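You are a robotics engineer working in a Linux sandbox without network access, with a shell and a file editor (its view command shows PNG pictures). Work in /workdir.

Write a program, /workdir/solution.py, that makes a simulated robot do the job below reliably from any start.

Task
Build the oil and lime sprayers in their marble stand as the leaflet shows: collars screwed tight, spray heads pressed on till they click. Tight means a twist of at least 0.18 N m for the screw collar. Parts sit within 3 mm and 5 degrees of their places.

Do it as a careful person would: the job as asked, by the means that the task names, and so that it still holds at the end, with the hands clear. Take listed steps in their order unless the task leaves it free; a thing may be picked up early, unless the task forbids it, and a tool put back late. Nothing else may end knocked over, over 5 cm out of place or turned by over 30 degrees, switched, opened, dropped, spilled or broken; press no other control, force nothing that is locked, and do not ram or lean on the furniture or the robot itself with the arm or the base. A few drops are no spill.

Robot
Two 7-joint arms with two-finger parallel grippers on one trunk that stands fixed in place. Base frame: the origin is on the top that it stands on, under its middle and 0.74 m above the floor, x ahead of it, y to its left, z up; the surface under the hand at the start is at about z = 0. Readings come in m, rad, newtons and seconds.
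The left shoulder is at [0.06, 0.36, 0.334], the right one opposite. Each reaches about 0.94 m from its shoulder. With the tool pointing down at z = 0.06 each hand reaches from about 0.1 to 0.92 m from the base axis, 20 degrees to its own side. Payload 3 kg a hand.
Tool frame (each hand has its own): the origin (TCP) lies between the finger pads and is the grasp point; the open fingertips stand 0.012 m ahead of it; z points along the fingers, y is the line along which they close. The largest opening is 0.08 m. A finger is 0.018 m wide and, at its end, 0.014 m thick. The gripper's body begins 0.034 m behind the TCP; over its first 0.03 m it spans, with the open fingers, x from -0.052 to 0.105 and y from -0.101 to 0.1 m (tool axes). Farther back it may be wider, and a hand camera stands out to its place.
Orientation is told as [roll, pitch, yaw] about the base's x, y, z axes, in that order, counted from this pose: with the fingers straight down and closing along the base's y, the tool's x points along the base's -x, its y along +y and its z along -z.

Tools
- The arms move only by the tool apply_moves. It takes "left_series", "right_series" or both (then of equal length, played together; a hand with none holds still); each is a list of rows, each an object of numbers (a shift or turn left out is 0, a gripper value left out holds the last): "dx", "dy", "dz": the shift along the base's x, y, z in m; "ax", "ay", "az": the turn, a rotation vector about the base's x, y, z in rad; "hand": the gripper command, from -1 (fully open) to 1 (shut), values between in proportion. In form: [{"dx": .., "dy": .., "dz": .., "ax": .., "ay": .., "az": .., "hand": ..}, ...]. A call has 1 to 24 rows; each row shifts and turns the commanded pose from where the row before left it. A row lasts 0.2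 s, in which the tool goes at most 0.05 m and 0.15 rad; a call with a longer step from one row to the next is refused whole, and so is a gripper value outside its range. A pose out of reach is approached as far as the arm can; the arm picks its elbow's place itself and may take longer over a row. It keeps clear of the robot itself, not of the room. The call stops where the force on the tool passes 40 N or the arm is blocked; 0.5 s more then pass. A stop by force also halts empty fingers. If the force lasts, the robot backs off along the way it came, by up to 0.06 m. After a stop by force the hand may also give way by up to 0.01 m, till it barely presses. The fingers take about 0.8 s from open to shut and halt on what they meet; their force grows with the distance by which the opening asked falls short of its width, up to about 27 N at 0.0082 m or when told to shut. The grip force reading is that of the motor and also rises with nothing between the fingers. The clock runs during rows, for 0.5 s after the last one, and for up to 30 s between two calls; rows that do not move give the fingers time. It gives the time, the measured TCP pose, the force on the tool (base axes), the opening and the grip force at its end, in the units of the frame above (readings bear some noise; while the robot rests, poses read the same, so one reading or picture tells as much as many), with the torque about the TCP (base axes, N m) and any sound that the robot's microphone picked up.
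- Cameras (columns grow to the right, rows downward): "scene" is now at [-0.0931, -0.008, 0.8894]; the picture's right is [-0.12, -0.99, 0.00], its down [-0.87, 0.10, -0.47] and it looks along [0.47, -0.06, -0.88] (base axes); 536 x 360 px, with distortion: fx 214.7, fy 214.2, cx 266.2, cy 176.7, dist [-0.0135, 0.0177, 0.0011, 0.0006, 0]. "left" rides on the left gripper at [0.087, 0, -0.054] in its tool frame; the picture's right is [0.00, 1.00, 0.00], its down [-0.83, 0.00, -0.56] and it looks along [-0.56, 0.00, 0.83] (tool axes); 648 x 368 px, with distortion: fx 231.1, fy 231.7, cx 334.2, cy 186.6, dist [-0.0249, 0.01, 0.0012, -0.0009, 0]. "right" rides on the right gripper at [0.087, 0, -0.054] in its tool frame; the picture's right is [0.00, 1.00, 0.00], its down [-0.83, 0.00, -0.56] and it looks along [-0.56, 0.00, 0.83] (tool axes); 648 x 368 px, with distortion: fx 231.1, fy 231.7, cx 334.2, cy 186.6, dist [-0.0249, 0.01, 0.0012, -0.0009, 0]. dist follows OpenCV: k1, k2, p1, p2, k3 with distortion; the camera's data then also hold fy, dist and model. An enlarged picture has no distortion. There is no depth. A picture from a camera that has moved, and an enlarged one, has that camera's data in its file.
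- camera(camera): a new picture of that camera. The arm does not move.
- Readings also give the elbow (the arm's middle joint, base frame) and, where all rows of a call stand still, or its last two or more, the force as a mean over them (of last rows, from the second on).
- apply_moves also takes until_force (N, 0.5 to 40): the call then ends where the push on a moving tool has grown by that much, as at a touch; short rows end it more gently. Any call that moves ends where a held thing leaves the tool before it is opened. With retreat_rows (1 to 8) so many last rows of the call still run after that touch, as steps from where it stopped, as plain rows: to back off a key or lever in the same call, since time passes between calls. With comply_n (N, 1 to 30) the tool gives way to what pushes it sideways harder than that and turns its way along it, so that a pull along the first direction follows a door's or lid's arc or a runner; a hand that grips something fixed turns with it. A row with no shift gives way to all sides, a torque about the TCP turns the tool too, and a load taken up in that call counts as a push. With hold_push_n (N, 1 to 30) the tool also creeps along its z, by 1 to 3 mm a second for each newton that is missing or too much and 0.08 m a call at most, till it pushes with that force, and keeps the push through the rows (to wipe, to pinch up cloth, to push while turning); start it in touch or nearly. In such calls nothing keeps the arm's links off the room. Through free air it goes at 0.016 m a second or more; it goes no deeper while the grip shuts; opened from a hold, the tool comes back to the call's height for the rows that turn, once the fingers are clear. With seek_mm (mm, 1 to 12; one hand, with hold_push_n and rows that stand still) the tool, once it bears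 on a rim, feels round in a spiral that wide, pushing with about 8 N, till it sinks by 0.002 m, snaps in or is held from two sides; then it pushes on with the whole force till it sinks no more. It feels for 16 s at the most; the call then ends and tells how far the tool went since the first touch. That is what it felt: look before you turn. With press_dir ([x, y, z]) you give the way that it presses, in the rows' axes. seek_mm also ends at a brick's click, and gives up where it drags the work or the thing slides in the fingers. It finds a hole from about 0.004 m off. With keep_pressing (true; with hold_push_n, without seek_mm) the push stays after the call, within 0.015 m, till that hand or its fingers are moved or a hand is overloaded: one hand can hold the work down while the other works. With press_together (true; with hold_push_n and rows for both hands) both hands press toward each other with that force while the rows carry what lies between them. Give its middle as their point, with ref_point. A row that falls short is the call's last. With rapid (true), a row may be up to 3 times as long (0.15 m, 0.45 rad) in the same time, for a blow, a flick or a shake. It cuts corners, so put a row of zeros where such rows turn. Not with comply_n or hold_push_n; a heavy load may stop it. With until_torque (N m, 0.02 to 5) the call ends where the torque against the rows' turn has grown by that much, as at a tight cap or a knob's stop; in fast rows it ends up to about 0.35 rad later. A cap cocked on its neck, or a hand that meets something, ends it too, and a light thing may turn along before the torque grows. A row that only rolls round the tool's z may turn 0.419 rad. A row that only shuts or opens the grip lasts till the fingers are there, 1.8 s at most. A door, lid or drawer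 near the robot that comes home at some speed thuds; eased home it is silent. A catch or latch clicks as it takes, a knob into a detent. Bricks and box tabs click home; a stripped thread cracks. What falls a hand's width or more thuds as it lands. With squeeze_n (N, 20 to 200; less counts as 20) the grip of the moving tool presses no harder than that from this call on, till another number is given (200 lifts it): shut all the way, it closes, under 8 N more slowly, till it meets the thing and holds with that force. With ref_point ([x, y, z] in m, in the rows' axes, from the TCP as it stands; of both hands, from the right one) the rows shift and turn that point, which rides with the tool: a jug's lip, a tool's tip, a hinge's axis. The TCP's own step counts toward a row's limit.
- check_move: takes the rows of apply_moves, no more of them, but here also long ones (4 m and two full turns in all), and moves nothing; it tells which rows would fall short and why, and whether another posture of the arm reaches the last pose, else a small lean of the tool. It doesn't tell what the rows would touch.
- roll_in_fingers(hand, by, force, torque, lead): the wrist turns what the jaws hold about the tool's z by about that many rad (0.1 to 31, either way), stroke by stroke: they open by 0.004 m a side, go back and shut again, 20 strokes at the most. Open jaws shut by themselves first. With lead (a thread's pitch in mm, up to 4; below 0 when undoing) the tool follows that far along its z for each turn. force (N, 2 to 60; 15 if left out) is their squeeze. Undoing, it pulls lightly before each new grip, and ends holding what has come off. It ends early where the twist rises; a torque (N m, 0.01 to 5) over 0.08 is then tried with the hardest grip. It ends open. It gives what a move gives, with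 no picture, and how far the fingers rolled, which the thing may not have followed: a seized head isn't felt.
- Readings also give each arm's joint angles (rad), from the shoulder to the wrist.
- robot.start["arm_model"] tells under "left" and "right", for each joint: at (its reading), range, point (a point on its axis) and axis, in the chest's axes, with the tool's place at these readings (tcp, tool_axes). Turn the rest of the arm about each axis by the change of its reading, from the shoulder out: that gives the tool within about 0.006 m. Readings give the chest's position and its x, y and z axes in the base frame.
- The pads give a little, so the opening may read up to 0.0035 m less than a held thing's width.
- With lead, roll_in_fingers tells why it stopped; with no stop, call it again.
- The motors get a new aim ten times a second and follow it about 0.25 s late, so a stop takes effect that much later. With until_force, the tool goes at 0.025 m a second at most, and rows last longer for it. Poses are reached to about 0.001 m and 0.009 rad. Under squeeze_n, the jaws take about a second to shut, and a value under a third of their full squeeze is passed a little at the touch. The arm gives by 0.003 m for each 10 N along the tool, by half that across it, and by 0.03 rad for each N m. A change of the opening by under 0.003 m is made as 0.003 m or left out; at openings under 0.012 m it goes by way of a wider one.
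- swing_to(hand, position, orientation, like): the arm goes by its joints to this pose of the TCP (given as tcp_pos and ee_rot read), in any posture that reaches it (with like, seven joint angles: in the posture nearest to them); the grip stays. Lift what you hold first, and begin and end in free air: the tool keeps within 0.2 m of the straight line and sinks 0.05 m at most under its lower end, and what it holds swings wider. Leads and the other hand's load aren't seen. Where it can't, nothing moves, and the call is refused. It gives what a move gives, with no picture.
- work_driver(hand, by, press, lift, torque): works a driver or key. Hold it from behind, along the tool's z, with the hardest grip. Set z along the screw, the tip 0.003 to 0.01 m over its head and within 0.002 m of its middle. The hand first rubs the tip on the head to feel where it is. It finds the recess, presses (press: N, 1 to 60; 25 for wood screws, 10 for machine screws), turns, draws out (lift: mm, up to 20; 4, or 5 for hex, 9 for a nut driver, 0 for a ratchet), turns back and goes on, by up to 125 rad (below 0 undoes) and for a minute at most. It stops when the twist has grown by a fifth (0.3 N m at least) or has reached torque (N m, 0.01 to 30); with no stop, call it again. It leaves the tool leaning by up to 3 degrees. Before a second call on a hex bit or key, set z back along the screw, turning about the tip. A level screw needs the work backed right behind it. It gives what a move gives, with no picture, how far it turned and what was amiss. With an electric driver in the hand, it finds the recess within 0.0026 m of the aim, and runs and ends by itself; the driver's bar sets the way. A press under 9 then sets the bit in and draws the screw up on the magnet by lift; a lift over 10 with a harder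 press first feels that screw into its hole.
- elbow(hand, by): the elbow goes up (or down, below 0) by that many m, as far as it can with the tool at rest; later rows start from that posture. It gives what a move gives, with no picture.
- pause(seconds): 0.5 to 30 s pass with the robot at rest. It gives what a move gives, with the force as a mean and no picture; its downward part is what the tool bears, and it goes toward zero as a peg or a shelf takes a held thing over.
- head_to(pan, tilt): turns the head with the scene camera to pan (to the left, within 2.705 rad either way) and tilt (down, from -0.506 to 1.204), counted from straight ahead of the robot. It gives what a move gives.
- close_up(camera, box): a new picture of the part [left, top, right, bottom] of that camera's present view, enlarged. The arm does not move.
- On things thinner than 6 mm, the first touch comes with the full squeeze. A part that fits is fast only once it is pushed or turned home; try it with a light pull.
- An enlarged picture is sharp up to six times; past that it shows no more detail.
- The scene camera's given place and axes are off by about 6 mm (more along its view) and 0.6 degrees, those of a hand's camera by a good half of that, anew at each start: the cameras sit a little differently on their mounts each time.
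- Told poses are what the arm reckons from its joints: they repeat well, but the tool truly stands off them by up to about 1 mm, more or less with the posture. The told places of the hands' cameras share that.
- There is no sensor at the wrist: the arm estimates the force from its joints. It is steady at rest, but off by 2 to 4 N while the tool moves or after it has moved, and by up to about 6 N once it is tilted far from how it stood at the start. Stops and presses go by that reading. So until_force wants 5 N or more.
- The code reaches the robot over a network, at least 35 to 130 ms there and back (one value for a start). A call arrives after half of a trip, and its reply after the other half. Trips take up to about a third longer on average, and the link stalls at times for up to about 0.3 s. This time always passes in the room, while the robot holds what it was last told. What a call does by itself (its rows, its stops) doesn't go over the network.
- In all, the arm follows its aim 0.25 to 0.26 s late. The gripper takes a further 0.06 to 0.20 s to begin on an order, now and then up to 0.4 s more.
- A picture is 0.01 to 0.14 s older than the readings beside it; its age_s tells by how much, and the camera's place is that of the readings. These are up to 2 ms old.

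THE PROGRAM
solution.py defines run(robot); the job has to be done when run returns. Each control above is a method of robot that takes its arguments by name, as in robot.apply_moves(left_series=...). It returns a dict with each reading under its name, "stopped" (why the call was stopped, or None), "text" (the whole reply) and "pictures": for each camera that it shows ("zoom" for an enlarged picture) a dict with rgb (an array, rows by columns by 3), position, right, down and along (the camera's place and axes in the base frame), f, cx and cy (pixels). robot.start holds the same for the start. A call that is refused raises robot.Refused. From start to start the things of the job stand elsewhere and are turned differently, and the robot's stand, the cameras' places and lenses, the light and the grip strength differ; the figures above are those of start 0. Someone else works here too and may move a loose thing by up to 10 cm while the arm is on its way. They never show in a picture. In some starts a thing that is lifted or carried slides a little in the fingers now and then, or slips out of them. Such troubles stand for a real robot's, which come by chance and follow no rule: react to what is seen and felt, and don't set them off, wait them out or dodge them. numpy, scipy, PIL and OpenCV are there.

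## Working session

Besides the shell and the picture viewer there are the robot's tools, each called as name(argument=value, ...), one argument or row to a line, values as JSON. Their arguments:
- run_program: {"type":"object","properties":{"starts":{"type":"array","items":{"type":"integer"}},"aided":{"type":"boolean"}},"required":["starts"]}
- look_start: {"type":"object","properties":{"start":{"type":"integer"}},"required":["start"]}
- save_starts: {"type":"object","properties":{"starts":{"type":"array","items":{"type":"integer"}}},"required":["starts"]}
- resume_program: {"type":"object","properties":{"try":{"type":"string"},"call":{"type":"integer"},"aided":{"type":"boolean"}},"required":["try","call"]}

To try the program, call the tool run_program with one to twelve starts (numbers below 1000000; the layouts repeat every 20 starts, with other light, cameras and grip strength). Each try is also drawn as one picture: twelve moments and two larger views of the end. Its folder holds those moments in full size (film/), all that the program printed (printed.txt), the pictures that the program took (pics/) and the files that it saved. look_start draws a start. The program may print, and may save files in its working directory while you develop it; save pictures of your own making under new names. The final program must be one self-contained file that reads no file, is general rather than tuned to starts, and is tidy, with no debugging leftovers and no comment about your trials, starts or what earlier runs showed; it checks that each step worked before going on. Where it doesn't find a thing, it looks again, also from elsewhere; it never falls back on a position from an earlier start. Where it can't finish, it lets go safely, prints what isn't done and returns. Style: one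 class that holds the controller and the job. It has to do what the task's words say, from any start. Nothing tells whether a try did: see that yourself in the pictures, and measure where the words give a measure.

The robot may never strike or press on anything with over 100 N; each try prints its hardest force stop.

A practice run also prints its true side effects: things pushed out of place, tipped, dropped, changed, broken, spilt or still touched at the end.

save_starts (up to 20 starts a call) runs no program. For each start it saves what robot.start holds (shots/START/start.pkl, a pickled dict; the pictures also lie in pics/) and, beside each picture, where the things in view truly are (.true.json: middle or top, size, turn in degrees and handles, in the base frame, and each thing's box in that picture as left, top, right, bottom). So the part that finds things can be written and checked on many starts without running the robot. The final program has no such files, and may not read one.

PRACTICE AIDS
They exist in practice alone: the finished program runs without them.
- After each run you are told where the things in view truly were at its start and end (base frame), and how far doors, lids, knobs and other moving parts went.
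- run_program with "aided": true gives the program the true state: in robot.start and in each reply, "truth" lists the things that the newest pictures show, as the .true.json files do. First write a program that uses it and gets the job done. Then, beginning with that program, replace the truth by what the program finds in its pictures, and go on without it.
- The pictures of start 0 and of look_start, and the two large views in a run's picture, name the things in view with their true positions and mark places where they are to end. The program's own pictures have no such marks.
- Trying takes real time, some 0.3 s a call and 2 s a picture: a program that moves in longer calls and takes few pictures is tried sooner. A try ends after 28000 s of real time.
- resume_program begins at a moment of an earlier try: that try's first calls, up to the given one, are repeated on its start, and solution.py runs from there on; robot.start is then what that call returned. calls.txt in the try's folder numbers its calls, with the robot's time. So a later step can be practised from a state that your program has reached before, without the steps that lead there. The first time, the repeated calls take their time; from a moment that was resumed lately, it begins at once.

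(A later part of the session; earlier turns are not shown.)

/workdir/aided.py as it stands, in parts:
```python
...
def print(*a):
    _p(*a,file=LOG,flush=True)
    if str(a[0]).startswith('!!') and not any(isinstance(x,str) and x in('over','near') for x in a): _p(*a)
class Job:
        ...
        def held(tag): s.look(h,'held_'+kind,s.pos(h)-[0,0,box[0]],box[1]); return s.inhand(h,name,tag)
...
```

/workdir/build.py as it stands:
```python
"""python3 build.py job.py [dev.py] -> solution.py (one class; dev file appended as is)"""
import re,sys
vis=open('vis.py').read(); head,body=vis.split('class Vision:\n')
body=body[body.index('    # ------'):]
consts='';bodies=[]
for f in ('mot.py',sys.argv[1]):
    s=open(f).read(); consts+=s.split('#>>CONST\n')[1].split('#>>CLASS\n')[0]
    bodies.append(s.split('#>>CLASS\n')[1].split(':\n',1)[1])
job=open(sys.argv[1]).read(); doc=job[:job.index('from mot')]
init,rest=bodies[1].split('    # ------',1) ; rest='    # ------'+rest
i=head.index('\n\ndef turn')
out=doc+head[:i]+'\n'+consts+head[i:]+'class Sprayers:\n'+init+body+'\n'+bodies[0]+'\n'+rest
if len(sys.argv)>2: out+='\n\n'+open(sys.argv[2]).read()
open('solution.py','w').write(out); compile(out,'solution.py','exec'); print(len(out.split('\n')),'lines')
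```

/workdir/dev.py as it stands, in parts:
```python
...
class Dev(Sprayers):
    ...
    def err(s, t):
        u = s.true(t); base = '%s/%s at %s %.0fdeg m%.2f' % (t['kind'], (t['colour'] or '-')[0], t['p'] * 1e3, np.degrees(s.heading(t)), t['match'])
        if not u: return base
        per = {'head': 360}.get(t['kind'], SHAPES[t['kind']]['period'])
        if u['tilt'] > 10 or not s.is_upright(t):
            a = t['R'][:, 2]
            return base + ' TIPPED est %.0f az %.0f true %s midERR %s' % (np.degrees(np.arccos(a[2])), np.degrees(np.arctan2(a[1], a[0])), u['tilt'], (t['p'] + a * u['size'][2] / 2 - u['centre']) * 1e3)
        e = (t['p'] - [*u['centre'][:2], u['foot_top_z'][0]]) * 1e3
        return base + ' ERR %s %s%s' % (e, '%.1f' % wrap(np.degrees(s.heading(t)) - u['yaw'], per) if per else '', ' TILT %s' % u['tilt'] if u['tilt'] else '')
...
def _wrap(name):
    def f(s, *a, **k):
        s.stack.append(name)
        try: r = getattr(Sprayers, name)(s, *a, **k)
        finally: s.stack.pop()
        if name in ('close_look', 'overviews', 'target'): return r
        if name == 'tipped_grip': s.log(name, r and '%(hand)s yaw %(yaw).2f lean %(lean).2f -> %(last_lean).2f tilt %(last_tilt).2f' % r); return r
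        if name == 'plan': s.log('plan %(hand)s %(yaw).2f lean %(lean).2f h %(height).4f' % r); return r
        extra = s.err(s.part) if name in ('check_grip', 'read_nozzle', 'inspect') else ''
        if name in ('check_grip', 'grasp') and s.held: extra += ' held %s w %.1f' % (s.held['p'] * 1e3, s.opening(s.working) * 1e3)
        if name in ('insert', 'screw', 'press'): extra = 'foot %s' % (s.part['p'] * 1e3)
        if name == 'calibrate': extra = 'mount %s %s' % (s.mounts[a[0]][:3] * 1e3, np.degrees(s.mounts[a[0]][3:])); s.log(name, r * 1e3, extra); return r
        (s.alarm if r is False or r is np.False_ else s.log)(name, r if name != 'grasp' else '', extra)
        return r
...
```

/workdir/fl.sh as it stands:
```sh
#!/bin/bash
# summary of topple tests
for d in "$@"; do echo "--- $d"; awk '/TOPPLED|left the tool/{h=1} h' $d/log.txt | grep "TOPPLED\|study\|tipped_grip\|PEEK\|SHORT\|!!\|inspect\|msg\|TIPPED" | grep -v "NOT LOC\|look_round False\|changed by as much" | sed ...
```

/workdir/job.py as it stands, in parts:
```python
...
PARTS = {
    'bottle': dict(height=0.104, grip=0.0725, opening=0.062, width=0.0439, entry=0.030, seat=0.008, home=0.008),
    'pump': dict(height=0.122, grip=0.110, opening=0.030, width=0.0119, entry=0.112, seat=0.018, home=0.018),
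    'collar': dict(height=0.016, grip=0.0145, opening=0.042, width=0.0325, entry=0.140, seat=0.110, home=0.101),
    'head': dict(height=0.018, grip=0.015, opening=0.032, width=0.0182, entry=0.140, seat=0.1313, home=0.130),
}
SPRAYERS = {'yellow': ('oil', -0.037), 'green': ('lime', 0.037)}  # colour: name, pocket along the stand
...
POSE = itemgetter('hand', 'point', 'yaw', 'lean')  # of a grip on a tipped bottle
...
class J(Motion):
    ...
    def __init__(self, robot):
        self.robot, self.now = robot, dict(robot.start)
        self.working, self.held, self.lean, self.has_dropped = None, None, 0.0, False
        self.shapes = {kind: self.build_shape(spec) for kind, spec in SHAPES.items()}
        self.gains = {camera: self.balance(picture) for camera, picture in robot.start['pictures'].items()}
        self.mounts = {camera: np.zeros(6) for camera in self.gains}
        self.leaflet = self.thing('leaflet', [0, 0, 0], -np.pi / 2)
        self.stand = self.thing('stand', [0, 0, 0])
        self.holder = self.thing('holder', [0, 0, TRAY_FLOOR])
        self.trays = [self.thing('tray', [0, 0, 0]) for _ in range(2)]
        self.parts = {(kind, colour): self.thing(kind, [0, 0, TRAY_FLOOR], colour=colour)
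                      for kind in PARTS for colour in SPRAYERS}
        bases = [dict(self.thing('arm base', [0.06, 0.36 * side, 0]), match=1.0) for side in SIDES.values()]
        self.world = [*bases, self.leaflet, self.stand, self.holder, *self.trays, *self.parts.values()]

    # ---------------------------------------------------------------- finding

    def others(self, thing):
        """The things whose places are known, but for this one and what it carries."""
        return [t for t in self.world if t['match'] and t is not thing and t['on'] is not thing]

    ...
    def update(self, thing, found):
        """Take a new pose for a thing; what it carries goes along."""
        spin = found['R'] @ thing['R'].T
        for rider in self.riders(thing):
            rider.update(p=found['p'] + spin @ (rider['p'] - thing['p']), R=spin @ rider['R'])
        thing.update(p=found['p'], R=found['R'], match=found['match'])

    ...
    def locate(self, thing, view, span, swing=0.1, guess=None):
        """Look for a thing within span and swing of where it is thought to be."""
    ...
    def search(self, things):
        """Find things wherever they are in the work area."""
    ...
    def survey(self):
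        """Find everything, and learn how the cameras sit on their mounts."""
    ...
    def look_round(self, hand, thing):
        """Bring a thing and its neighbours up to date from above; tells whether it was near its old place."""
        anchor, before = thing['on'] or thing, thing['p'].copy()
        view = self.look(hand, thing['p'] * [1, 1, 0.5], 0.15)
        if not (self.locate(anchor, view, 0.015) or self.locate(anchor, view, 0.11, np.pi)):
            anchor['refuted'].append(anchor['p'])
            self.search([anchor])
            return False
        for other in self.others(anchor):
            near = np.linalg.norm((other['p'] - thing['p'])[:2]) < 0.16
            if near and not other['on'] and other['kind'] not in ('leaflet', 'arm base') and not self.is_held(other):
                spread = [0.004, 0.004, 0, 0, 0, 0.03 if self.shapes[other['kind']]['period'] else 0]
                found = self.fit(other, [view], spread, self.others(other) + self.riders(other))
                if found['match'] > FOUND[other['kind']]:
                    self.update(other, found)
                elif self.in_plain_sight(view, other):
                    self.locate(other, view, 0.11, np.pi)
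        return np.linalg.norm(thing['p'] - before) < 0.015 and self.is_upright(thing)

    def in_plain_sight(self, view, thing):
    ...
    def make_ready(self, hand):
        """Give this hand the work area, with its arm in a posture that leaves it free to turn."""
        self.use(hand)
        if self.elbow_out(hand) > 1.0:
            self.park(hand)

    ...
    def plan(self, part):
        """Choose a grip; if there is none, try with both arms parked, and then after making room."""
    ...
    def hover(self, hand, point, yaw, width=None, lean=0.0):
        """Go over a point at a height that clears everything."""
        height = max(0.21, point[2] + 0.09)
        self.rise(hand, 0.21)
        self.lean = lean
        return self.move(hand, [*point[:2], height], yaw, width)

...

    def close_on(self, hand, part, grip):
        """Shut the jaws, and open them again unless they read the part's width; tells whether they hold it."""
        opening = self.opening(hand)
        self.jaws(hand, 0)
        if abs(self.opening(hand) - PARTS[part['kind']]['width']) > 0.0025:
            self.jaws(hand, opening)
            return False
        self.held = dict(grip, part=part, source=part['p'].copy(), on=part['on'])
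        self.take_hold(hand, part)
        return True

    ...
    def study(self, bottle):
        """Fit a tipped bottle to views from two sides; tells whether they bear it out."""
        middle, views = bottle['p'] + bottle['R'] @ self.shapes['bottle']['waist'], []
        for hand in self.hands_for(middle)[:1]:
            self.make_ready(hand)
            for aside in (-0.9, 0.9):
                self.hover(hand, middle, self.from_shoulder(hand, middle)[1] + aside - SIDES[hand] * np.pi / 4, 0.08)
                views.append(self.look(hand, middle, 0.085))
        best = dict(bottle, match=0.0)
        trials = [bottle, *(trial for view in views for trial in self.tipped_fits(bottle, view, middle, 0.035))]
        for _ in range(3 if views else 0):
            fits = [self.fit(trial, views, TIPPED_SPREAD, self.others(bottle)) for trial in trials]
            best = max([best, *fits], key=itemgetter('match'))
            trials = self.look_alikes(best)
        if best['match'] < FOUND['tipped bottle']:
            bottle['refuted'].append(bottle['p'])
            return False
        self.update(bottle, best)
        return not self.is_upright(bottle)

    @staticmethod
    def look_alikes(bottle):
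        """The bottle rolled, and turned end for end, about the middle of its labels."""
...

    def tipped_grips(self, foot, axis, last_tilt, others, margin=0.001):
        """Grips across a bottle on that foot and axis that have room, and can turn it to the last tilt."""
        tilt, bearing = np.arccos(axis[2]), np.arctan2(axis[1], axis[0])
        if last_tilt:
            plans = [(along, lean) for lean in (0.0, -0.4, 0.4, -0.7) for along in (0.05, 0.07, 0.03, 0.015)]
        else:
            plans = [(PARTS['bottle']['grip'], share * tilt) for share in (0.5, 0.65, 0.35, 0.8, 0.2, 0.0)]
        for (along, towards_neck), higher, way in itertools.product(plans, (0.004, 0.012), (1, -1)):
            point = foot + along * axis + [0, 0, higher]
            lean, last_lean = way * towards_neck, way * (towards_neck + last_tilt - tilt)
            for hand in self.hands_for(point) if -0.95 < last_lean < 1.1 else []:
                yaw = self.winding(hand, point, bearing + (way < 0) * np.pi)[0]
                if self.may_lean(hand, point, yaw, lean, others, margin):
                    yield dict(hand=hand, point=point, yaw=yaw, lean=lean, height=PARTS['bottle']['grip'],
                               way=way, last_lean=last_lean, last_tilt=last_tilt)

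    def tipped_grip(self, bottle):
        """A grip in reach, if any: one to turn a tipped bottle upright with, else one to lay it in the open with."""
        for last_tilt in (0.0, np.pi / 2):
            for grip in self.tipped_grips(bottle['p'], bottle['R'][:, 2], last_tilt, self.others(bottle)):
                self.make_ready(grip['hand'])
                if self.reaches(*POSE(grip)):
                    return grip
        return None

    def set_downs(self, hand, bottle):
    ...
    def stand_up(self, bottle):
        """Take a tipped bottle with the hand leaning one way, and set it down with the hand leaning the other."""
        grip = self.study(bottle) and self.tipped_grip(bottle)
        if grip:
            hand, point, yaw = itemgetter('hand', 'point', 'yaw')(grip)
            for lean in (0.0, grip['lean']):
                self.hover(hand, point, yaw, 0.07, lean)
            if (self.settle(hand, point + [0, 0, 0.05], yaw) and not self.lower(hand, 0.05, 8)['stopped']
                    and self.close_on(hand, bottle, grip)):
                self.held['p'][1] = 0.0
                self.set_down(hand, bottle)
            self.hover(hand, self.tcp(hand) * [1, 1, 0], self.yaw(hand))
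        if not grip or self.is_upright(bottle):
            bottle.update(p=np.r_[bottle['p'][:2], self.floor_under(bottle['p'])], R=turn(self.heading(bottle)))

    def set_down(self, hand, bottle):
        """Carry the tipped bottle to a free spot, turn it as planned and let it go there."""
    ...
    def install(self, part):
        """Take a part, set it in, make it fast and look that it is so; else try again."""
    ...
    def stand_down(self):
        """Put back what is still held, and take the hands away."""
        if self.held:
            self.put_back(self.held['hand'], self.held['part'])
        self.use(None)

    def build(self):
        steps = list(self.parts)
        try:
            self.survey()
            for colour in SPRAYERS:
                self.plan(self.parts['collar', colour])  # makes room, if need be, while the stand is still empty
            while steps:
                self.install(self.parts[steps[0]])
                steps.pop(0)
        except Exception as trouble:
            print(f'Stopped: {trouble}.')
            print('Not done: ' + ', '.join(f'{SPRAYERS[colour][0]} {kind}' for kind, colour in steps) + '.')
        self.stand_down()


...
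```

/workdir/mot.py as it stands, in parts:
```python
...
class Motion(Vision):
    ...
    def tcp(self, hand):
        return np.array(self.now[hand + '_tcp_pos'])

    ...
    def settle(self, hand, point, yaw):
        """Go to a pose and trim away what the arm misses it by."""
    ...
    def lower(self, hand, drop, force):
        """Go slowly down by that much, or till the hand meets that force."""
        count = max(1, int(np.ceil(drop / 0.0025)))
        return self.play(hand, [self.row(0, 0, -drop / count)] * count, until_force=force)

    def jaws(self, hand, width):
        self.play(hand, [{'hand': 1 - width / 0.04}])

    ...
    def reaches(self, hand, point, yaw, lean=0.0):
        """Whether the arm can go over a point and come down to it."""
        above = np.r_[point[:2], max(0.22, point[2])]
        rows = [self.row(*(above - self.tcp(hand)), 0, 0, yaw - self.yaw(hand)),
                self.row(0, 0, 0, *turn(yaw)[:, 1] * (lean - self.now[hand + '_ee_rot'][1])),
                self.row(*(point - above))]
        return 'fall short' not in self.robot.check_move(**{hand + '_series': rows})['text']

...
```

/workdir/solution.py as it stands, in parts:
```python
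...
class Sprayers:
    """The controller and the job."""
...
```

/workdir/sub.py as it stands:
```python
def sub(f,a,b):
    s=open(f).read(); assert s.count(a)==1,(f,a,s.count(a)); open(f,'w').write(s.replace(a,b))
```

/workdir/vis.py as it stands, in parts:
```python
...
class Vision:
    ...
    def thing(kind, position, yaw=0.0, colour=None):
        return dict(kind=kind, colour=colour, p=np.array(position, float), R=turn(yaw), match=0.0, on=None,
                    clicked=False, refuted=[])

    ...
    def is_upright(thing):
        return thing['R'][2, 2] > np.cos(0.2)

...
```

View /workdir/my/m.png

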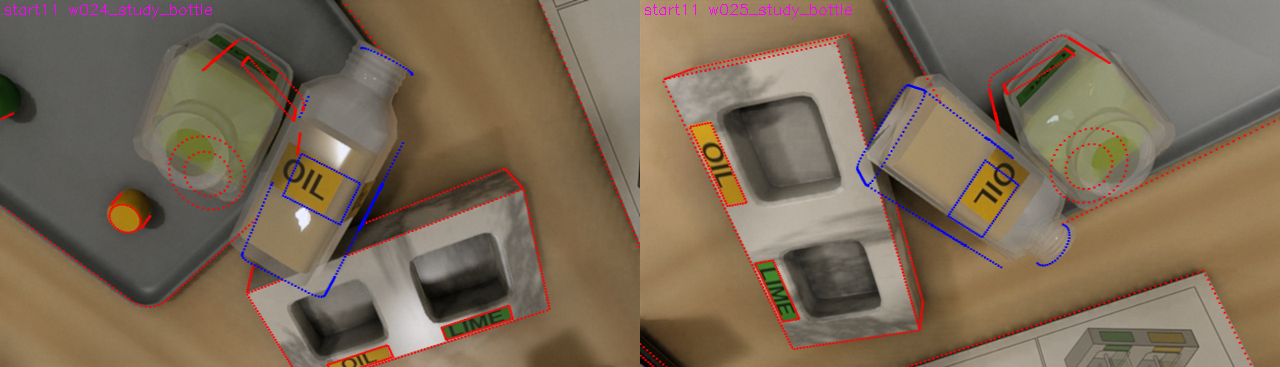

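```bash
cd /workdir && cat > e2.py <<'E'
from sub import sub
sub('job.py','''            self.search([anchor])
            return False
        for other in self.others(anchor):
            near = np.linalg.norm((other['p'] - thing['p'])[:2]) < 0.16
''','''            self.search([anchor])
            return False
        self.check_neighbours(view, anchor, thing['p'])
        return np.linalg.norm(thing['p'] - before) < 0.015 and self.is_upright(thing)

    def check_neighbours(self, view, thing, point):
        """Bring the other things near a point up to date."""
        for other in self.others(thing):
            near = np.linalg.norm((other['p'] - point)[:2]) < 0.16
''')
sub('job.py','''                    self.locate(other, view, 0.11, np.pi)
        return np.linalg.norm(thing['p'] - before) < 0.015 and self.is_upright(thing)
''','''                    self.locate(other, view, 0.11, np.pi)
''')
sub('job.py','''        self.update(bottle, best)
        return not self.is_upright(bottle)
''','''        self.update(bottle, best)
        for view in views:
            self.check_neighbours(view, bottle, middle)
        return not self.is_upright(bottle)
''')
sub('job.py','''    def close_on(self, hand, part, grip):
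        """Shut the jaws, and open them again unless they read the part's width; tells whether they hold it."""
        opening = self.opening(hand)
        self.jaws(hand, 0)
        if abs(self.opening(hand) - PARTS[part['kind']]['width']) > 0.0025:
''','''    def close_on(self, hand, part, grip, spare=0.0025):
        """Shut the jaws, and open them again unless they read the part's width; tells whether they hold it."""
        opening = self.opening(hand)
        self.jaws(hand, 0)
        if not -0.0025 < self.opening(hand) - PARTS[part['kind']]['width'] < spare:
''')
sub('job.py','''    def tipped_grip(self, bottle):
        """A grip in reach, if any: one to turn a tipped bottle upright with, else one to lay it in the open with."""
        for last_tilt in (0.0, np.pi / 2):
            for grip in self.tipped_grips(bottle['p'], bottle['R'][:, 2], last_tilt, self.others(bottle)):
                self.make_ready(grip['hand'])
                if self.reaches(*POSE(grip)):
                    return grip
        return None
''','''    def reach_for(self, bottle):
        """Bring a hand over a tipped bottle, to turn it upright or else to lay it in the open; gives the grip."""
        for last_tilt in (0.0, np.pi / 2):
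            for grip in self.tipped_grips(bottle['p'], bottle['R'][:, 2], last_tilt, self.others(bottle)):
                hand, point, yaw, lean = POSE(grip)
                self.make_ready(hand)
                if self.reaches(hand, point, yaw, lean):
                    self.hover(hand, point, yaw, 0.07)
                    if self.hover(hand, point, yaw, 0.07, lean) and self.settle(hand, point + [0, 0, 0.05], yaw):
                        return grip
                    self.straighten(hand)
        raise RuntimeError('no hand can get at the bottle that has tipped over')

    def straighten(self, hand):
        self.hover(hand, self.tcp(hand) * [1, 1, 0], self.yaw(hand))
''')
sub('job.py','''        grip = self.study(bottle) and self.tipped_grip(bottle)
        if grip:
            hand, point, yaw = itemgetter('hand', 'point', 'yaw')(grip)
            for lean in (0.0, grip['lean']):
                self.hover(hand, point, yaw, 0.07, lean)
            if (self.settle(hand, point + [0, 0, 0.05], yaw) and not self.lower(hand, 0.05, 8)['stopped']
                    and self.close_on(hand, bottle, grip)):
                self.held['p'][1] = 0.0
                self.set_down(hand, bottle)
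            self.hover(hand, self.tcp(hand) * [1, 1, 0], self.yaw(hand))
        if not grip or self.is_upright(bottle):
''','''        is_tipped = self.study(bottle)
        if is_tipped:
            grip = self.reach_for(bottle)
            hand = grip['hand']
            if not self.lower(hand, 0.05, 8)['stopped'] and self.close_on(hand, bottle, grip, spare=0.013):
                self.held['p'][1] = 0.0
                self.set_down(hand, bottle)
            self.straighten(hand)
        if not is_tipped or self.is_upright(bottle):
''')
sub('job.py','''    def build(self):
        steps = list(self.parts)
        try:
            self.survey()
            for colour in SPRAYERS:
                self.plan(self.parts['collar', colour])  # makes room, if need be, while the stand is still empty
            while steps:
                self.install(self.parts[steps[0]])
                steps.pop(0)
        except Exception as trouble:
            print(f'Stopped: {trouble}.')
            print('Not done: ' + ', '.join(f'{SPRAYERS[colour][0]} {kind}' for kind, colour in steps) + '.')
        self.stand_down()
''','''    def do_step(self, kind):
        """Install both parts of a kind; one that fails gets another go after its twin, which may be in its way."""
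        for colour, is_last_go in [(colour, go) for go in (False, True) for colour in SPRAYERS]:
            if (kind, colour) in self.to_do:
                try:
                    self.install(self.parts[kind, colour])
                    self.to_do.remove((kind, colour))
                except RuntimeError:
                    if is_last_go:
                        raise
                    self.stand_down()

    def build(self):
        try:
            self.survey()
            for colour in SPRAYERS:
                self.plan(self.parts['collar', colour])  # makes room, if need be, while the stand is still empty
            for kind in PARTS:
                self.do_step(kind)
        except Exception as trouble:
            print(f'Stopped: {trouble}.')
            print('Not done: ' + ', '.join(f'{SPRAYERS[colour][0]} {kind}' for kind, colour in self.to_do) + '.')
        self.stand_down()
''')
sub('job.py','''*self.trays, *self.parts.values()]
''','''*self.trays, *self.parts.values()]
        self.to_do = list(self.parts)
''')
for f in ('dev.py','dev_f.py'):
    s=open(f).read().replace('tipped_grip','reach_for').replace("np.arccos(a[2])","np.arccos(min(1, a[2]))").replace("if name in ('insert', 'screw', 'press')","if name == 'close_on': extra = 'w %.1f' % (s.opening(s.working) * 1e3)\n        if name in ('insert', 'screw', 'press')"); open(f,'w').write(s)
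s=open('fl.sh').read().replace('tipped_grip','reach_for\\|close_on\\|===='); open('fl.sh','w').write(s)
E
python3 e2.py && python3 build.py job.py dev_f.py
```

```text
1451 lines
```

run_program(
  starts=[8,11,12,14,15,17],
  aided=true,
)

```text
start 8: the program ran to its end; ended at 484 s after 269 calls; force stops 0; side effects: none; picture: runs/055_start8/film.png
truly, at the start (base frame, m): marble stand middle [0.352, 0.016, 0.015], turned -74.0 degrees; oil sprayer bottle middle [0.365, 0.27, 0.056], turned -90.0 degrees; spray pump middle [0.372, -0.152, 0.074], turned -91.0 degrees; lime juice bottle middle [0.365, 0.18, 0.056], turned -90.0 degrees; spray pump middle [0.37, -0.224, 0.074], turned -91.0 degrees; screw collar middle [0.282, -0.145, 0.012], turned -91.0 degrees; yellow spray head middle [0.277, 0.185, 0.013], turned -90.0 degrees; screw collar middle [0.28, -0.225, 0.012], turned -91.0 degrees; green spray head middle [0.277, 0.265, 0.013], turned -90.0 degrees; pump holder middle [0.371, -0.188, 0.056], turned -91.0 degrees; sprayer leaflet middle [0.574, 0.094, 0.133], turned -87.0 degrees; black tray middle [0.326, -0.186, 0.007], turned -91.0 degrees; orange napkin middle [0.464, -0.425, 0.019], its own corners [[0.526, -0.39, 0.018], [0.559, -0.511, 0.021], [0.444, -0.545, 0.001], [0.387, -0.32, 0.001]], 38% lying open; grey tray middle [0.325, 0.225, 0.007], turned -90.0 degrees
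truly, at the end (base frame, m): marble stand middle [0.352, 0.016, 0.015], turned -74.0 degrees; oil sprayer bottle middle [0.341, 0.052, 0.06], turned -164.0 degrees; spray pump middle [0.372, -0.152, 0.074], turned -91.0 degrees; lime juice bottle middle [0.361, -0.019, 0.06], turned 106.0 degrees; spray pump middle [0.37, -0.224, 0.074], turned -91.0 degrees; screw collar middle [0.282, -0.145, 0.012], turned -91.0 degrees; yellow spray head middle [0.277, 0.185, 0.013], turned -90.0 degrees; screw collar middle [0.28, -0.225, 0.012], turned -91.0 degrees; green spray head middle [0.277, 0.265, 0.013], turned -90.0 degrees
111 bottle look_round; 361 bottle look_round;

start 11: the program ran to its end; ended at 378 s after 179 calls; force stops 1, the hardest at 40 N; side effects: none; picture: runs/055_start11/film.png
truly, at the start (base frame, m): marble stand middle [0.355, 0.049, 0.015], turned -19.0 degrees; oil sprayer bottle middle [0.365, 0.27, 0.056], turned -90.0 degrees; spray pump middle [0.366, -0.169, 0.074], turned -91.0 degrees; lime juice bottle middle [0.365, 0.18, 0.056], turned -90.0 degrees; spray pump middle [0.365, -0.241, 0.074], turned -91.0 degrees; screw collar middle [0.276, -0.163, 0.012], turned -91.0 degrees; yellow spray head middle [0.277, 0.185, 0.013], turned -90.0 degrees; screw collar middle [0.275, -0.243, 0.012], turned -91.0 degrees; green spray head middle [0.277, 0.265, 0.013], turned -90.0 degrees; pump holder middle [0.365, -0.205, 0.056], turned -91.0 degrees; sprayer leaflet middle [0.577, 0.005, 0.133], turned -96.0 degrees; black tray middle [0.32, -0.204, 0.007], turned -91.0 degrees; orange napkin middle [0.464, -0.425, 0.019], its own corners [[0.526, -0.39, 0.018], [0.559, -0.511, 0.021], [0.444, -0.545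, 0.001], [0.387, -0.32, 0.001]], 38% lying open; grey tray middle [0.325, 0.225, 0.007], turned -90.0 degrees
truly, at the end (base frame, m): marble stand middle [0.355, 0.049, 0.015], turned -19.0 degrees; oil sprayer bottle middle [0.422, 0.127, 0.031], turned 88.0 degrees; spray pump middle [0.366, -0.169, 0.074], turned -91.0 degrees; lime juice bottle middle [0.389, 0.037, 0.06], turned -19.0 degrees; spray pump middle [0.365, -0.241, 0.074], turned -91.0 degrees; screw collar middle [0.276, -0.163, 0.012], turned -91.0 degrees; yellow spray head middle [0.318, 0.162, 0.013], turned -92.0 degrees; screw collar middle [0.275, -0.243, 0.012], turned -91.0 degrees; green spray head middle [0.39, 0.256, 0.013], turned -104.0 degrees
107 bottle look_round; 228 bottle look_round; Stopped: no hand can get at the bottle that has tipped over.
Not done: oil bottle, oil pump, lime pump, oil collar, lime collar, oil head, lime head.

start 12: the program ran to its end; ended at 457 s after 260 calls; force stops 0; side effects: none; picture: runs/055_start12/film.png
truly, at the start (base frame, m): marble stand middle [0.314, -0.088, 0.015], turned 52.0 degrees; oil sprayer bottle middle [0.365, 0.17, 0.056], turned -90.0 degrees; spray pump middle [0.363, -0.265, 0.074], turned -92.0 degrees; lime juice bottle middle [0.365, 0.08, 0.056], turned -90.0 degrees; spray pump middle [0.36, -0.337, 0.074], turned -92.0 degrees; screw collar middle [0.273, -0.257, 0.012], turned -92.0 degrees; yellow spray head middle [0.277, 0.085, 0.013], turned -90.0 degrees; screw collar middle [0.27, -0.337, 0.012], turned -92.0 degrees; green spray head middle [0.277, 0.165, 0.013], turned -90.0 degrees; sprayer leaflet middle [0.559, -0.018, 0.133], turned -92.0 degrees; orange napkin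 middle [0.464, -0.525, 0.019], its own corners [[0.526, -0.49, 0.018], [0.559, -0.611, 0.021], [0.444, -0.645, 0.001], [0.387, -0.42, 0.001]], 38% lying open; pump holder middle [0.361, -0.301, 0.056], turned -92.0 degrees; grey tray middle [0.325, 0.125, 0.007], turned -90.0 degrees; black tray middle [0.317, -0.299, 0.007], turned -92.0 degrees
truly, at the end (base frame, m): marble stand middle [0.314, -0.088, 0.015], turned 52.0 degrees; oil sprayer bottle middle [0.291, -0.118, 0.06], turned -38.0 degrees; spray pump middle [0.363, -0.266, 0.074], turned -92.0 degrees; lime juice bottle middle [0.338, -0.059, 0.06], turned 142.0 degrees; spray pump middle [0.361, -0.337, 0.074], turned -91.0 degrees; screw collar middle [0.273, -0.259, 0.012], turned -91.0 degrees; yellow spray head middle [0.277, 0.085, 0.013], turned -90.0 degrees; screw collar middle [0.271, -0.339, 0.012], turned -91.0 degrees; green spray head middle [0.277, 0.165, 0.013], turned -90.0 degrees
108 bottle look_round; 339 bottle look_round;

start 14: the program ran to its end; ended at 543 s after 274 calls; force stops 0; side effects: none; picture: runs/055_start14/film.png
truly, at the start (base frame, m): marble stand middle [0.36, 0.036, 0.015], turned -173.0 degrees; oil sprayer bottle middle [0.361, 0.261, 0.056], turned -92.0 degrees; spray pump middle [0.364, -0.151, 0.074], turned -93.0 degrees; lime juice bottle middle [0.357, 0.171, 0.056], turned -92.0 degrees; spray pump middle [0.36, -0.223, 0.074], turned -93.0 degrees; screw collar middle [0.274, -0.142, 0.012], turned -93.0 degrees; yellow spray head middle [0.269, 0.18, 0.013], turned -92.0 degrees; screw collar middle [0.27, -0.221, 0.012], turned -93.0 degrees; green spray head middle [0.272, 0.26, 0.013], turned -92.0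 degrees; sprayer leaflet middle [0.572, -0.031, 0.133], turned -92.0 degrees; pump holder middle [0.362, -0.187, 0.056], turned -93.0 degrees; grey tray middle [0.319, 0.218, 0.007], turned -92.0 degrees; black tray middle [0.317, -0.184, 0.007], turned -93.0 degrees
truly, at the end (base frame, m): marble stand middle [0.36, 0.036, 0.015], turned -173.0 degrees; oil sprayer bottle middle [0.396, 0.04, 0.06], turned -174.0 degrees; spray pump middle [0.364, -0.151, 0.074], turned -93.0 degrees; lime juice bottle middle [0.322, 0.031, 0.06], turned -173.0 degrees; spray pump middle [0.36, -0.223, 0.074], turned -93.0 degrees; screw collar middle [0.274, -0.142, 0.012], turned -93.0 degrees; yellow spray head middle [0.272, 0.19, 0.013], turned -91.0 degrees; screw collar middle [0.27, -0.221, 0.012], turned -93.0 degrees; green spray head middle [0.274, 0.271, 0.013], turned -91.0 degrees
120 bottle look_round; 341 bottle look_round;

start 15: the program ran to its end; ended at 518 s after 264 calls; force stops 0; side effects: none; picture: runs/055_start15/film.png
truly, at the start (base frame, m): marble stand middle [0.358, 0.031, 0.015], turned -128.0 degrees; oil sprayer bottle middle [0.365, 0.27, 0.056], turned -90.0 degrees; spray pump middle [0.357, -0.17, 0.074], turned -90.0 degrees; lime juice bottle middle [0.365, 0.18, 0.056], turned -90.0 degrees; spray pump middle [0.357, -0.242, 0.074], turned -90.0 degrees; screw collar middle [0.267, -0.166, 0.012], turned -90.0 degrees; yellow spray head middle [0.277, 0.185, 0.013], turned -90.0 degrees; screw collar middle [0.267, -0.246, 0.012], turned -90.0 degrees; green spray head middle [0.277, 0.265, 0.013], turned -90.0 degrees; sprayer leaflet middle [0.577, 0.04, 0.133], turned -89.0 degrees; pump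 holder middle [0.357, -0.206, 0.056], turned -90.0 degrees; orange napkin middle [0.464, -0.425, 0.019], its own corners [[0.526, -0.39, 0.018], [0.559, -0.511, 0.021], [0.444, -0.545, 0.001], [0.387, -0.32, 0.001]], 38% lying open; black tray middle [0.312, -0.206, 0.007], turned -90.0 degrees; grey tray middle [0.325, 0.225, 0.007], turned -90.0 degrees
truly, at the end (base frame, m): marble stand middle [0.358, 0.031, 0.015], turned -128.0 degrees; oil sprayer bottle middle [0.381, 0.06, 0.06], turned -128.0 degrees; spray pump middle [0.357, -0.17, 0.074], turned -90.0 degrees; lime juice bottle middle [0.335, 0.001, 0.06], turned -128.0 degrees; spray pump middle [0.357, -0.242, 0.074], turned -90.0 degrees; screw collar middle [0.267, -0.166, 0.012], turned -90.0 degrees; yellow spray head middle [0.277, 0.185, 0.013], turned -90.0 degrees; screw collar middle [0.267, -0.246, 0.012], turned -90.0 degrees; green spray head middle [0.277, 0.265, 0.013], turned -90.0 degrees
137 bottle look_round; 344 bottle look_round;

start 17: the program ran to its end; ended at 408 s after 218 calls; force stops 1, the hardest at 40 N; side effects: none; picture: runs/055_start17/film.png
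truly, at the start (base frame, m): marble stand middle [0.294, -0.011, 0.015], turned -169.0 degrees; oil sprayer bottle middle [0.299, 0.22, 0.056], turned -88.0 degrees; spray pump middle [0.32, -0.219, 0.074], turned -90.0 degrees; lime juice bottle middle [0.302, 0.13, 0.056], turned -88.0 degrees; spray pump middle [0.32, -0.291, 0.074], turned -90.0 degrees; screw collar middle [0.23, -0.215, 0.012], turned -90.0 degrees; yellow spray head middle [0.214, 0.132, 0.013], turned -88.0 degrees; screw collar middle [0.23, -0.295, 0.012], turned -90.0 degrees; green spray head middle [0.211, 0.212, 0.013], turned -88.0 degrees; sprayer leaflet middle [0.527, -0.118, 0.133], turned -91.0 degrees; pump holder middle [0.32, -0.255, 0.056], turned -90.0 degrees; orange napkin middle [0.414, -0.475, 0.019], its own corners [[0.476, -0.44, 0.018], [0.509, -0.561, 0.021], [0.394, -0.595, 0.001], [0.337, -0.37, 0.001]], 38% lying open; black tray middle [0.275, -0.255, 0.007], turned -90.0 degrees
truly, at the end (base frame, m): marble stand middle [0.295, -0.011, 0.015], turned -169.0 degrees; oil sprayer bottle middle [0.331, -0.003, 0.06], turned 102.0 degrees; spray pump middle [0.32, -0.219, 0.074], turned -90.0 degrees; lime juice bottle middle [0.259, -0.017, 0.06], turned -79.0 degrees; spray pump middle [0.32, -0.291, 0.074], turned -90.0 degrees; screw collar middle [0.23, -0.215, 0.012], turned -90.0 degrees; yellow spray head middle [0.214, 0.132, 0.013], turned -88.0 degrees; screw collar middle [0.23, -0.295, 0.012], turned -90.0 degrees; green spray head middle [0.211, 0.212, 0.013], turned -88.0 degrees
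116 bottle look_round; 273 bottle look_round;
```

```bash
cd /workdir; for s in 11 17; do echo "--$s"; grep -n -B6 -A6 "passed 40\|40 N\|force on the tool pa" runs/055_start$s/log.txt | cut -c1-190 | head -30; done; bash fl.sh runs/055_start11 | head -30
```

```text
--11
109- 187.5  look_round True 
110- 187.5  plan left -1.40 lean 0.00 h 0.0725
111- 200.6   look 021_graspC_bottle
112- 200.6  upd bottle/g at [405.8 164.1   4. ] 10deg m0.77 ERR [ 0.8 -0.9  0. ] -0.2
113- 207.9  close_on True w 43.9
114- 207.9 grasp   held [ -0.2  -0.4 -72.3] w 43.9
115: 219.8 msg apply_moves ['stopped in row 10 (left hand): the force on the tool passed its limit at 40'] F [ 1.  -1.4  3.5]
116- 219.8 SHORT left [429.4 182.7  90.5] [433.5 184.6 114.9] (np.float64(1.072711832485934),) 1.06
117- 226.9 TOPPLED False 61.46186063518857
118- 226.9  plan left 1.07 lean 0.00 h 0.0725
119- 228.0   look 022_look_round_bottle
120- 228.0   NOT LOCATED bottle/g at [411.6 148.9   4. ] 152deg m0.77 TIPPED est 0 az 0 true 90 midERR [-38.4 -84.1  25. ] (0.015,)
121- 228.0   upd bottle/g at [447.  181.2  30. ] -20deg m0.58 TIPPED est 93 az 87 true 90 midERR [-0.6  0.  -4.1]
--17
171- 384.4    look 037_check_gripC_bottle
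172- 384.4  check_grip True bottle/g at [259.2 -17.  169.8] 11deg m0.79 ERR [ 0.2  1.  -0.2] 0.3 held [  0.5   1.3 -72.5] w 43.7
173- 384.4 carry True 
174- 390.2  msg apply_moves ['stopped in row 6 (right hand): the force on the tool changed by as much as '] F [-0.3  0.1 -2.1]
175- 390.2    look 038_check_gripC_bottle
176- 390.2  check_grip True bottle/g at [259.2 -17.7  26.4] 12deg m0.86 ERR [ 0.2  1.3 -0.6] 0.7 held [  0.1   1.1 -71.9] w 43.7
177: 395.9  msg apply_moves ['the right tool went since the first touch: [0.0003, 0.0018, 0.0002]', 'stopped in row 3 (right hand): the force on the tool passed its limit at 40'] F [ 0.7 -0.
178- 395.9 insert True foot [259.3 -16.    7.9]
179- 395.9 make_fast True 
180- 400.5  look 039_inspect_bottle
181- 400.5  upd stand/- at [295.2 -10.1   0. ] -169deg m0.74 ERR [0.2 0.9 0. ] 0.4
182- 400.5   look 040_inspectC_bottle
183- 400.5  upd bottle/g at [259.4 -16.4   7.7] 12deg m0.77 ERR [ 0.4  0.6 -0.3] 0.8
--- runs/055_start11
 105.7 TOPPLED True 43.3273774275539
 106.8 upd y at [333.8 132.6 36.6] -97deg m0.68 TIPPED est 93 az 9 true 91 midERR [ 0. 1.1 -1.1]
 118.7 look 016_study_bottle
 122.7 look 017_study_bottle
 122.7 upd y at [333.6 132.6 36.3] -91deg m0.63 TIPPED est 92 az 9 true 91 midERR [-0. 0.4 -0.2]
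 122.7 study True 
 147.0 ==== bottle green
 168.4 upd y at [466.3 131.1 51.6] 6deg m0.57 TIPPED est 111 az -168 true 91 midERR [-3. 1.9 -2.4]
 187.5 upd y at [371.6 110.7 25.6] -107deg m0.63 TIPPED est 94 az 7 true 91 midERR [ 1.1 -1.9 -12.7]
 207.9 close_on True w 43.9
 219.8 msg apply_moves ['stopped in row 10 (left hand): the force on the tool passed its limit at 40'] F [ 1. -1.4 3.5]
 219.8 SHORT left [429.4 182.7 90.5] [433.5 184.6 114.9] ((1.072711832485934),) 1.06
 226.9 TOPPLED False 61.46186063518857
 228.0 upd g at [447. 181.2 30. ] -20deg m0.58 TIPPED est 93 az 87 true 90 midERR [-0.6 0. -4.1]
 228.0 upd y at [369.8 125.6 33.1] -109deg m0.51 TIPPED est 91 az -2 true 90 midERR [-0.2 -3. 1.3]
 249.8 look 023_study_bottle
 253.8 look 024_study_bottle
 253.8 upd g at [448.6 180.6 31. ] -1deg m0.71 TIPPED est 90 az 88 true 90 midERR [ 0.4 -0.5 0.1]
 253.8 upd y at [370.8 127.9 33.1] -109deg m0.53 TIPPED est 91 az -2 true 90 midERR [ 0.7 -1. 1.3]
 253.8 study True 
 278.3 reach_for left yaw 1.54 lean 0.78 -> -0.78 tilt 0.00
 284.5 close_on True w 44.2
 302.6 PEEK g at [340.5 240.2 29.3] -106deg m0.71 ERR [ 0.5 -3.8 1.3] -14.9 TILT 1
 322.5 upd y at [369.8 129.1 33.1] -109deg m0.50 TIPPED est 91 az -2 true 90 midERR [-0.2 0.3 1.3]
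 332.6 close_on True w 43.9
 352.2 look 031_inspect_bottle
 352.2 look 032_inspectC_bottle
 352.2 inspect True g at [389.2 36.7 8. ] -109deg m0.79 ERR [ 0.2 -0.3 0. ] 0.1
 352.2 ==== bottle yellow
```

```bash
cd /workdir && grep -n " 39[0-6]\.[0-9] s" runs/055_start17/calls.txt; grep -h "first touch" runs/04[0-9]_*/log.txt runs/03[0-9]_*/log.txt runs/05[0-9]_*/log.txt | cut -c1-230 | sed 's/msg apply_moves//; s/tool went since the first touch//' | head -40; cat > dev_c.py <<'E'

def run(robot):
    import os
    s = Sprayers(robot)
    r = robot.apply_moves(right_series=[{}] * 3, hold_push_n=6, seek_mm=3, press_dir=[0, 0, -1])
    print([l for l in r['text'].split('\n') if not l.startswith(('left', 'right', 'chest', 'head pan'))], r['right_tcp_pos'], r['right_contact_force'])
E
python3 build.py job.py dev_c.py
```

```text
208:208 390.2 s apply_moves
209:209 390.2 s close_up
210:210 395.9 s apply_moves
 270.8   ['the left : [-0.0001, 0.0014, -0.0052]', 'stopped in row 3 (left hand): it sank and bears again, or is held from two '] F [-1.3 -1.   1.7]
 634.3   ['the right : [0.002, -0.0015, 0.0004]'] F [-0.2  2.8  4.9]
 187.0   ['the right : [-0.0027, -0.0024, -0.0001]'] F [ 5.4 -7.   8.6]
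 454.9   ['the left : [-0.0005, 0.0007, -0.0056]', 'stopped in row 3 (left hand): it sank and bears again, or is held from two '] F [ 0.4  1.2 -2.2]
 278.4   ['the left : [-0.0012, 0.0012, -0.001]'] F [-2.2 -4.9  5.9]
 265.1   ['the left : [-0.0002, -0.0003, -0.0057]', 'stopped in row 3 (left hand): it sank and bears again, or is held from two '] F [ 1.9 -0.1  1.6]
 393.3   ['the left : [-0.001, 0.0004, -0.0058]', 'stopped in row 3 (left hand): it sank and bears again, or is held from two '] F [ 1.6 -0.9  0.6]
 280.2   ['the left : [-0.002, -0.0001, -0.0063]', 'stopped in row 3 (left hand): it sank and bears again, or is held from two '] F [-1.4  2.8  1.5]
 653.5   ['the right : [0.0007, 0.0004, -0.008]', 'stopped in row 3 (right hand): it sank and bears again, or is held from two'] F [ 0.1 -0.2  1.2]
 441.7   ['the left : [-0.001, 0.001, -0.0011]'] F [ 3.2 -4.9  7.2]
 529.5   ['the right : [-0.0021, -0.0016, -0.0097]', 'heard: snap', 'stopped in row 3 (right hand): it sank and bears again, or is held from two'] F [-0.6 -1.7  0.8]
 121.0   ['the right : [-0.004, -0.0059, 0.0001]'] F [2.2 2.4 6.2]
 435.7   ['the left : [-0.0005, -0.0012, -0.0003]'] F [5.1 6.9 6.1]
 404.9   ['the left : [-0.0006, 0.001, -0.0053]', 'stopped in row 3 (left hand): it sank and bears again, or is held from two '] F [-1.8 -0.6 -1.6]
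 331.6   ['the left : [0.0004, 0.001, -0.0053]', 'stopped in row 3 (left hand): it sank and bears again, or is held from two '] F [-0.3  0.3  0.2]
 291.6   ['the left : [-0.0013, 0.0, -0.0053]', 'stopped in row 3 (left hand): it sank and bears again, or is held from two '] F [-1.2 -0.1  0.9]
 688.4   ['the right : [0.0006, -0.0023, 0.0002]'] F [2.3 1.8 8.2]
 749.5   ['the right : [-0.0014, -0.0001, -0.0093]', 'heard: snap', 'stopped in row 3 (right hand): it sank and bears again, or is held from two'] F [-1.4  0.1  0.8]
 476.0   ['the left : [-0.0021, -0.0001, -0.0062]'] F [ 2.3 -1.7  6.5]
 490.2   ['the left : [0.0016, 0.0, -0.0067]'] F [-2.6 -0.8  9.3]
 300.0   ['the left : [0.001, -0.0003, -0.0064]'] F [-0.8  3.  10.6]
 437.9   ['the left : [-0.0015, 0.0008, -0.0005]'] F [ 2.  -3.1  9.8]
 594.0   ['the right : [-0.0008, -0.0008, -0.0079]', 'stopped in row 3 (right hand): it sank and bears again, or is held from two'] F [-0.1  0.2  4.4]
 128.3   ['the right : [-0.0011, -0.0038, 0.0]'] F [-4.3  7.6  5.4]
 291.5   ['the left : [0.0005, 0.0017, -0.0058]', 'stopped in row 3 (left hand): it sank and bears again, or is held from two '] F [-1.6  1.   2.3]
 435.3   ['the left : [-0.001, 0.0001, -0.0054]', 'stopped in row 3 (left hand): it sank and bears again, or is held from two '] F [-2.3 -0.3  2.7]
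 161.6   ['the right : [0.0009, -0.0032, -0.0005]'] F [-0.1  1.5 -2.8]
 190.0   ['the right : [-0.0023, 0.0017, -0.0013]'] F [-2.2  4.5  9.4]
 219.8   ['the right : [-0.0058, 0.0006, -0.002]'] F [1.1 1.8 4.5]
 267.8   ['the left : [-0.0003, 0.0014, -0.0065]', 'stopped in row 3 (left hand): it sank and bears again, or is held from two '] F [1.5 0.2 1.4]
 173.8   ['the right : [-0.0015, 0.0003, 0.0001]'] F [-1.6  3.2  7.9]
 182.3   ['the left : [0.0009, -0.0008, -0.0003]'] F [-1.5  0.9  9.3]
 263.7   ['the left : [-0.0018, -0.0003, -0.0005]'] F [-0.1  0.4  9.7]
 616.6   ['the right : [-0.0007, -0.0005, -0.0078]', 'stopped in row 3 (right hand): it sank and bears again, or is held from two'] F [ 0.2 -1.9 -1.3]
 104.6   ['the right : [-0.0003, -0.0005, -0.0186]', 'stopped in row 3 (right hand): it sank and bears again, or is held from two'] F [-0.9 -0.4 -2.8]
 254.6   ['the left : [-0.0013, 0.0008, -0.0055]', 'stopped in row 3 (left hand): it sank and bears again, or is held from two '] F [ 0.5 -0.5  1.2]
 378.2   ['the left : [-0.0003, 0.0013, -0.005]', 'stopped in row 3 (left hand): it sank and bears again, or is held from two '] F [ 2.3 -1.8  2.2]
 532.6   ['the right : [0.0, -0.0025, 0.0004]'] F [0.  2.1 6.5]
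 101.0   ['the right : [-0.0007, -0.0039, 0.0005]', 'stopped in row 3 (right hand): it sank and bears again, or is held from two'] F [ 0.2  1.3 -2.1]
 114.2   ['the right : [-0.0038, -0.0044, 0.0004]', 'stopped in row 3 (right hand): it sank and bears again, or is held from two'] F [ 0.3  0.7 -0.9]
1359 lines
```

resume_program(
  try="055_start17",
  call=209,
)

```text
start 17: the program ran to its end; ended at 401 s after 1 calls; force stops 0; side effects: spray lime is still touched; picture: runs/056_start17/film.png
truly, at the start (base frame, m): marble stand middle [0.294, -0.011, 0.015], turned -169.0 degrees; oil sprayer bottle middle [0.299, 0.22, 0.056], turned -88.0 degrees; spray pump middle [0.32, -0.219, 0.074], turned -90.0 degrees; lime juice bottle middle [0.302, 0.13, 0.056], turned -88.0 degrees; spray pump middle [0.32, -0.291, 0.074], turned -90.0 degrees; screw collar middle [0.23, -0.215, 0.012], turned -90.0 degrees; yellow spray head middle [0.214, 0.132, 0.013], turned -88.0 degrees; screw collar middle [0.23, -0.295, 0.012], turned -90.0 degrees; green spray head middle [0.211, 0.212, 0.013], turned -88.0 degrees; sprayer leaflet middle [0.527, -0.118, 0.133], turned -91.0 degrees; pump holder middle [0.32, -0.255, 0.056], turned -90.0 degrees; orange napkin middle [0.414, -0.475, 0.019], its own corners [[0.476, -0.44, 0.018], [0.509, -0.561, 0.021], [0.394, -0.595, 0.001], [0.337, -0.37, 0.001]], 38% lying open; black tray middle [0.275, -0.255, 0.007], turned -90.0 degrees
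truly, at the end (base frame, m): marble stand middle [0.293, -0.013, 0.015], turned -168.0 degrees; oil sprayer bottle middle [0.33, -0.005, 0.06], turned 102.0 degrees; spray pump middle [0.32, -0.219, 0.074], turned -90.0 degrees; lime juice bottle middle [0.256, -0.021, 0.061], turned -78.0 degrees; spray pump middle [0.32, -0.291, 0.074], turned -90.0 degrees; screw collar middle [0.23, -0.215, 0.012], turned -90.0 degrees; yellow spray head middle [0.214, 0.132, 0.013], turned -88.0 degrees; screw collar middle [0.23, -0.295, 0.012], turned -90.0 degrees; green spray head middle [0.211, 0.212, 0.013], turned -88.0 degrees; grey tray middle [0.26, 0.174, 0.007], turned -88.0 degrees; pump holder middle [0.32, -0.255, 0.056], turned -90.0 degrees; black tray middle [0.275, -0.255, 0.007], turned -90.0 degrees; sprayer leaflet middle [0.527, -0.118, 0.133], turned -91.0 degrees
['clock: 401.1', 'the right tool went since the first touch: [-0.0033, -0.0021, 0.0007]', 'stopped in row 3 (right hand): it sank and bears again, or is held from two sides; the commanded pose is now the measured one'] [0.256, -0.0208, 0.08] [1.0, -0.7, -1.3]
```

```bash
cd /workdir && for d in runs/0[1-4]*_start*; do [ -f $d/log.txt ] || continue; n=$(grep -c "left the tool\|leaves the tool\|slipped" $d/log.txt); [ $n -gt 0 ] && { echo "$d: $(awk '/====/{p=$3" "$4} /left the tool|leaves the tool|slipped/{print $1,p}' $d/log.txt | tr '\n' ';') $(grep -c TOPPLED $d/log.txt) $(tail -c 100 $d/printed.txt | tr '\n' ' ')"; }; done; ls -d runs/0[1-4]*_start* | wc -l; cat dev_d.py | tail -25
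```

```text
runs/022_start21: 80.5 bottle yellow; 0 0 ERR [ 0.  -1.1  0.3] 0.5 Stopped: could not take hold of the head. Not done: oil head, lime head. 
runs/027_start50: 87.7 bottle yellow; 0 lar look_round; Stopped: no hand can get at the collar. Not done: lime collar, oil head, lime head. 
runs/029_start58: 89.8 bottle yellow; 0 90 bottle check_grip; 90 bottle carry; 
runs/030_start60: 82.6 bottle yellow; 0 83 bottle check_grip; 83 bottle carry; 
runs/031_start68: 83.7 bottle yellow; 0 84 bottle carry; 190 collar make_fast; 193 collar inspect; 319 head look_round; 346 head make_fast; 
runs/038_start1000: 120.7 bottle green; 0 : bottle. Not done: lime bottle, oil pump, lime pump, oil collar, lime collar, oil head, lime head. 
runs/045_start1017: 141.5 bottle green; 0 142 bottle check_grip; 142 bottle carry; 
150
        try: r = getattr(Sprayers, name)(s, *a, **k)
        finally: s.stack.pop()
        if name in ('close_look', 'overviews', 'target'): return r
        if name == 'plan': s.log('plan %(hand)s %(yaw).2f lean %(lean).2f h %(height).4f' % r); return r
        extra = s.err(s.part) if name in ('check_grip', 'read_nozzle', 'inspect') else ''
        if name in ('check_grip', 'grasp') and s.held: extra += ' held %s w %.1f' % (s.held['p'] * 1e3, s.opening(s.working) * 1e3)
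        if name in ('insert', 'screw', 'press'): extra = 'foot %s' % (s.part['p'] * 1e3)
        if name == 'calibrate': extra = 'mount %s %s' % (s.mounts[a[0]][:3] * 1e3, np.degrees(s.mounts[a[0]][3:])); s.log(name, r * 1e3, extra); return r
        (s.alarm if r is False or r is np.False_ else s.log)(name, r if name != 'grasp' else '', extra)
        return r
    setattr(Dev, name, f)
for _n in ('survey search calibrate look_round close_look read_nozzle plan grasp check_grip carry target insert screw press inspect make_room draw_tray make_fast ' + globals().get('EXTRA', '')).split(): _wrap(_n)
class Drop(Dev):
    def carry(s, hand, part):
        if part['kind'] != 'bottle' and not part.get('dropped'):
            part['dropped'] = True
            s.move(hand, s.tcp(hand) + [0, 0, np.random.uniform(0.03, 0.06)], step=0.02)
            s.jaws(hand, s.opening(hand) + 0.006); s.play(hand, [s.row(0, 0, 0.015)] * 2); s.jaws(hand, 0)
            s.stack.append('drop'); s.look(hand, part['p'] * [1, 1, 0], 0.12); s.stack.pop(); s.log('DROPPED', s.err(part))
        return Dev.carry(s, hand, part)
def run(robot):
    d = Drop(robot)
    try: d.build()
    except Exception as e:
        traceback.print_exc(file=d.logf); d.logf.flush(); print('EXC', repr(e)[:200])
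```

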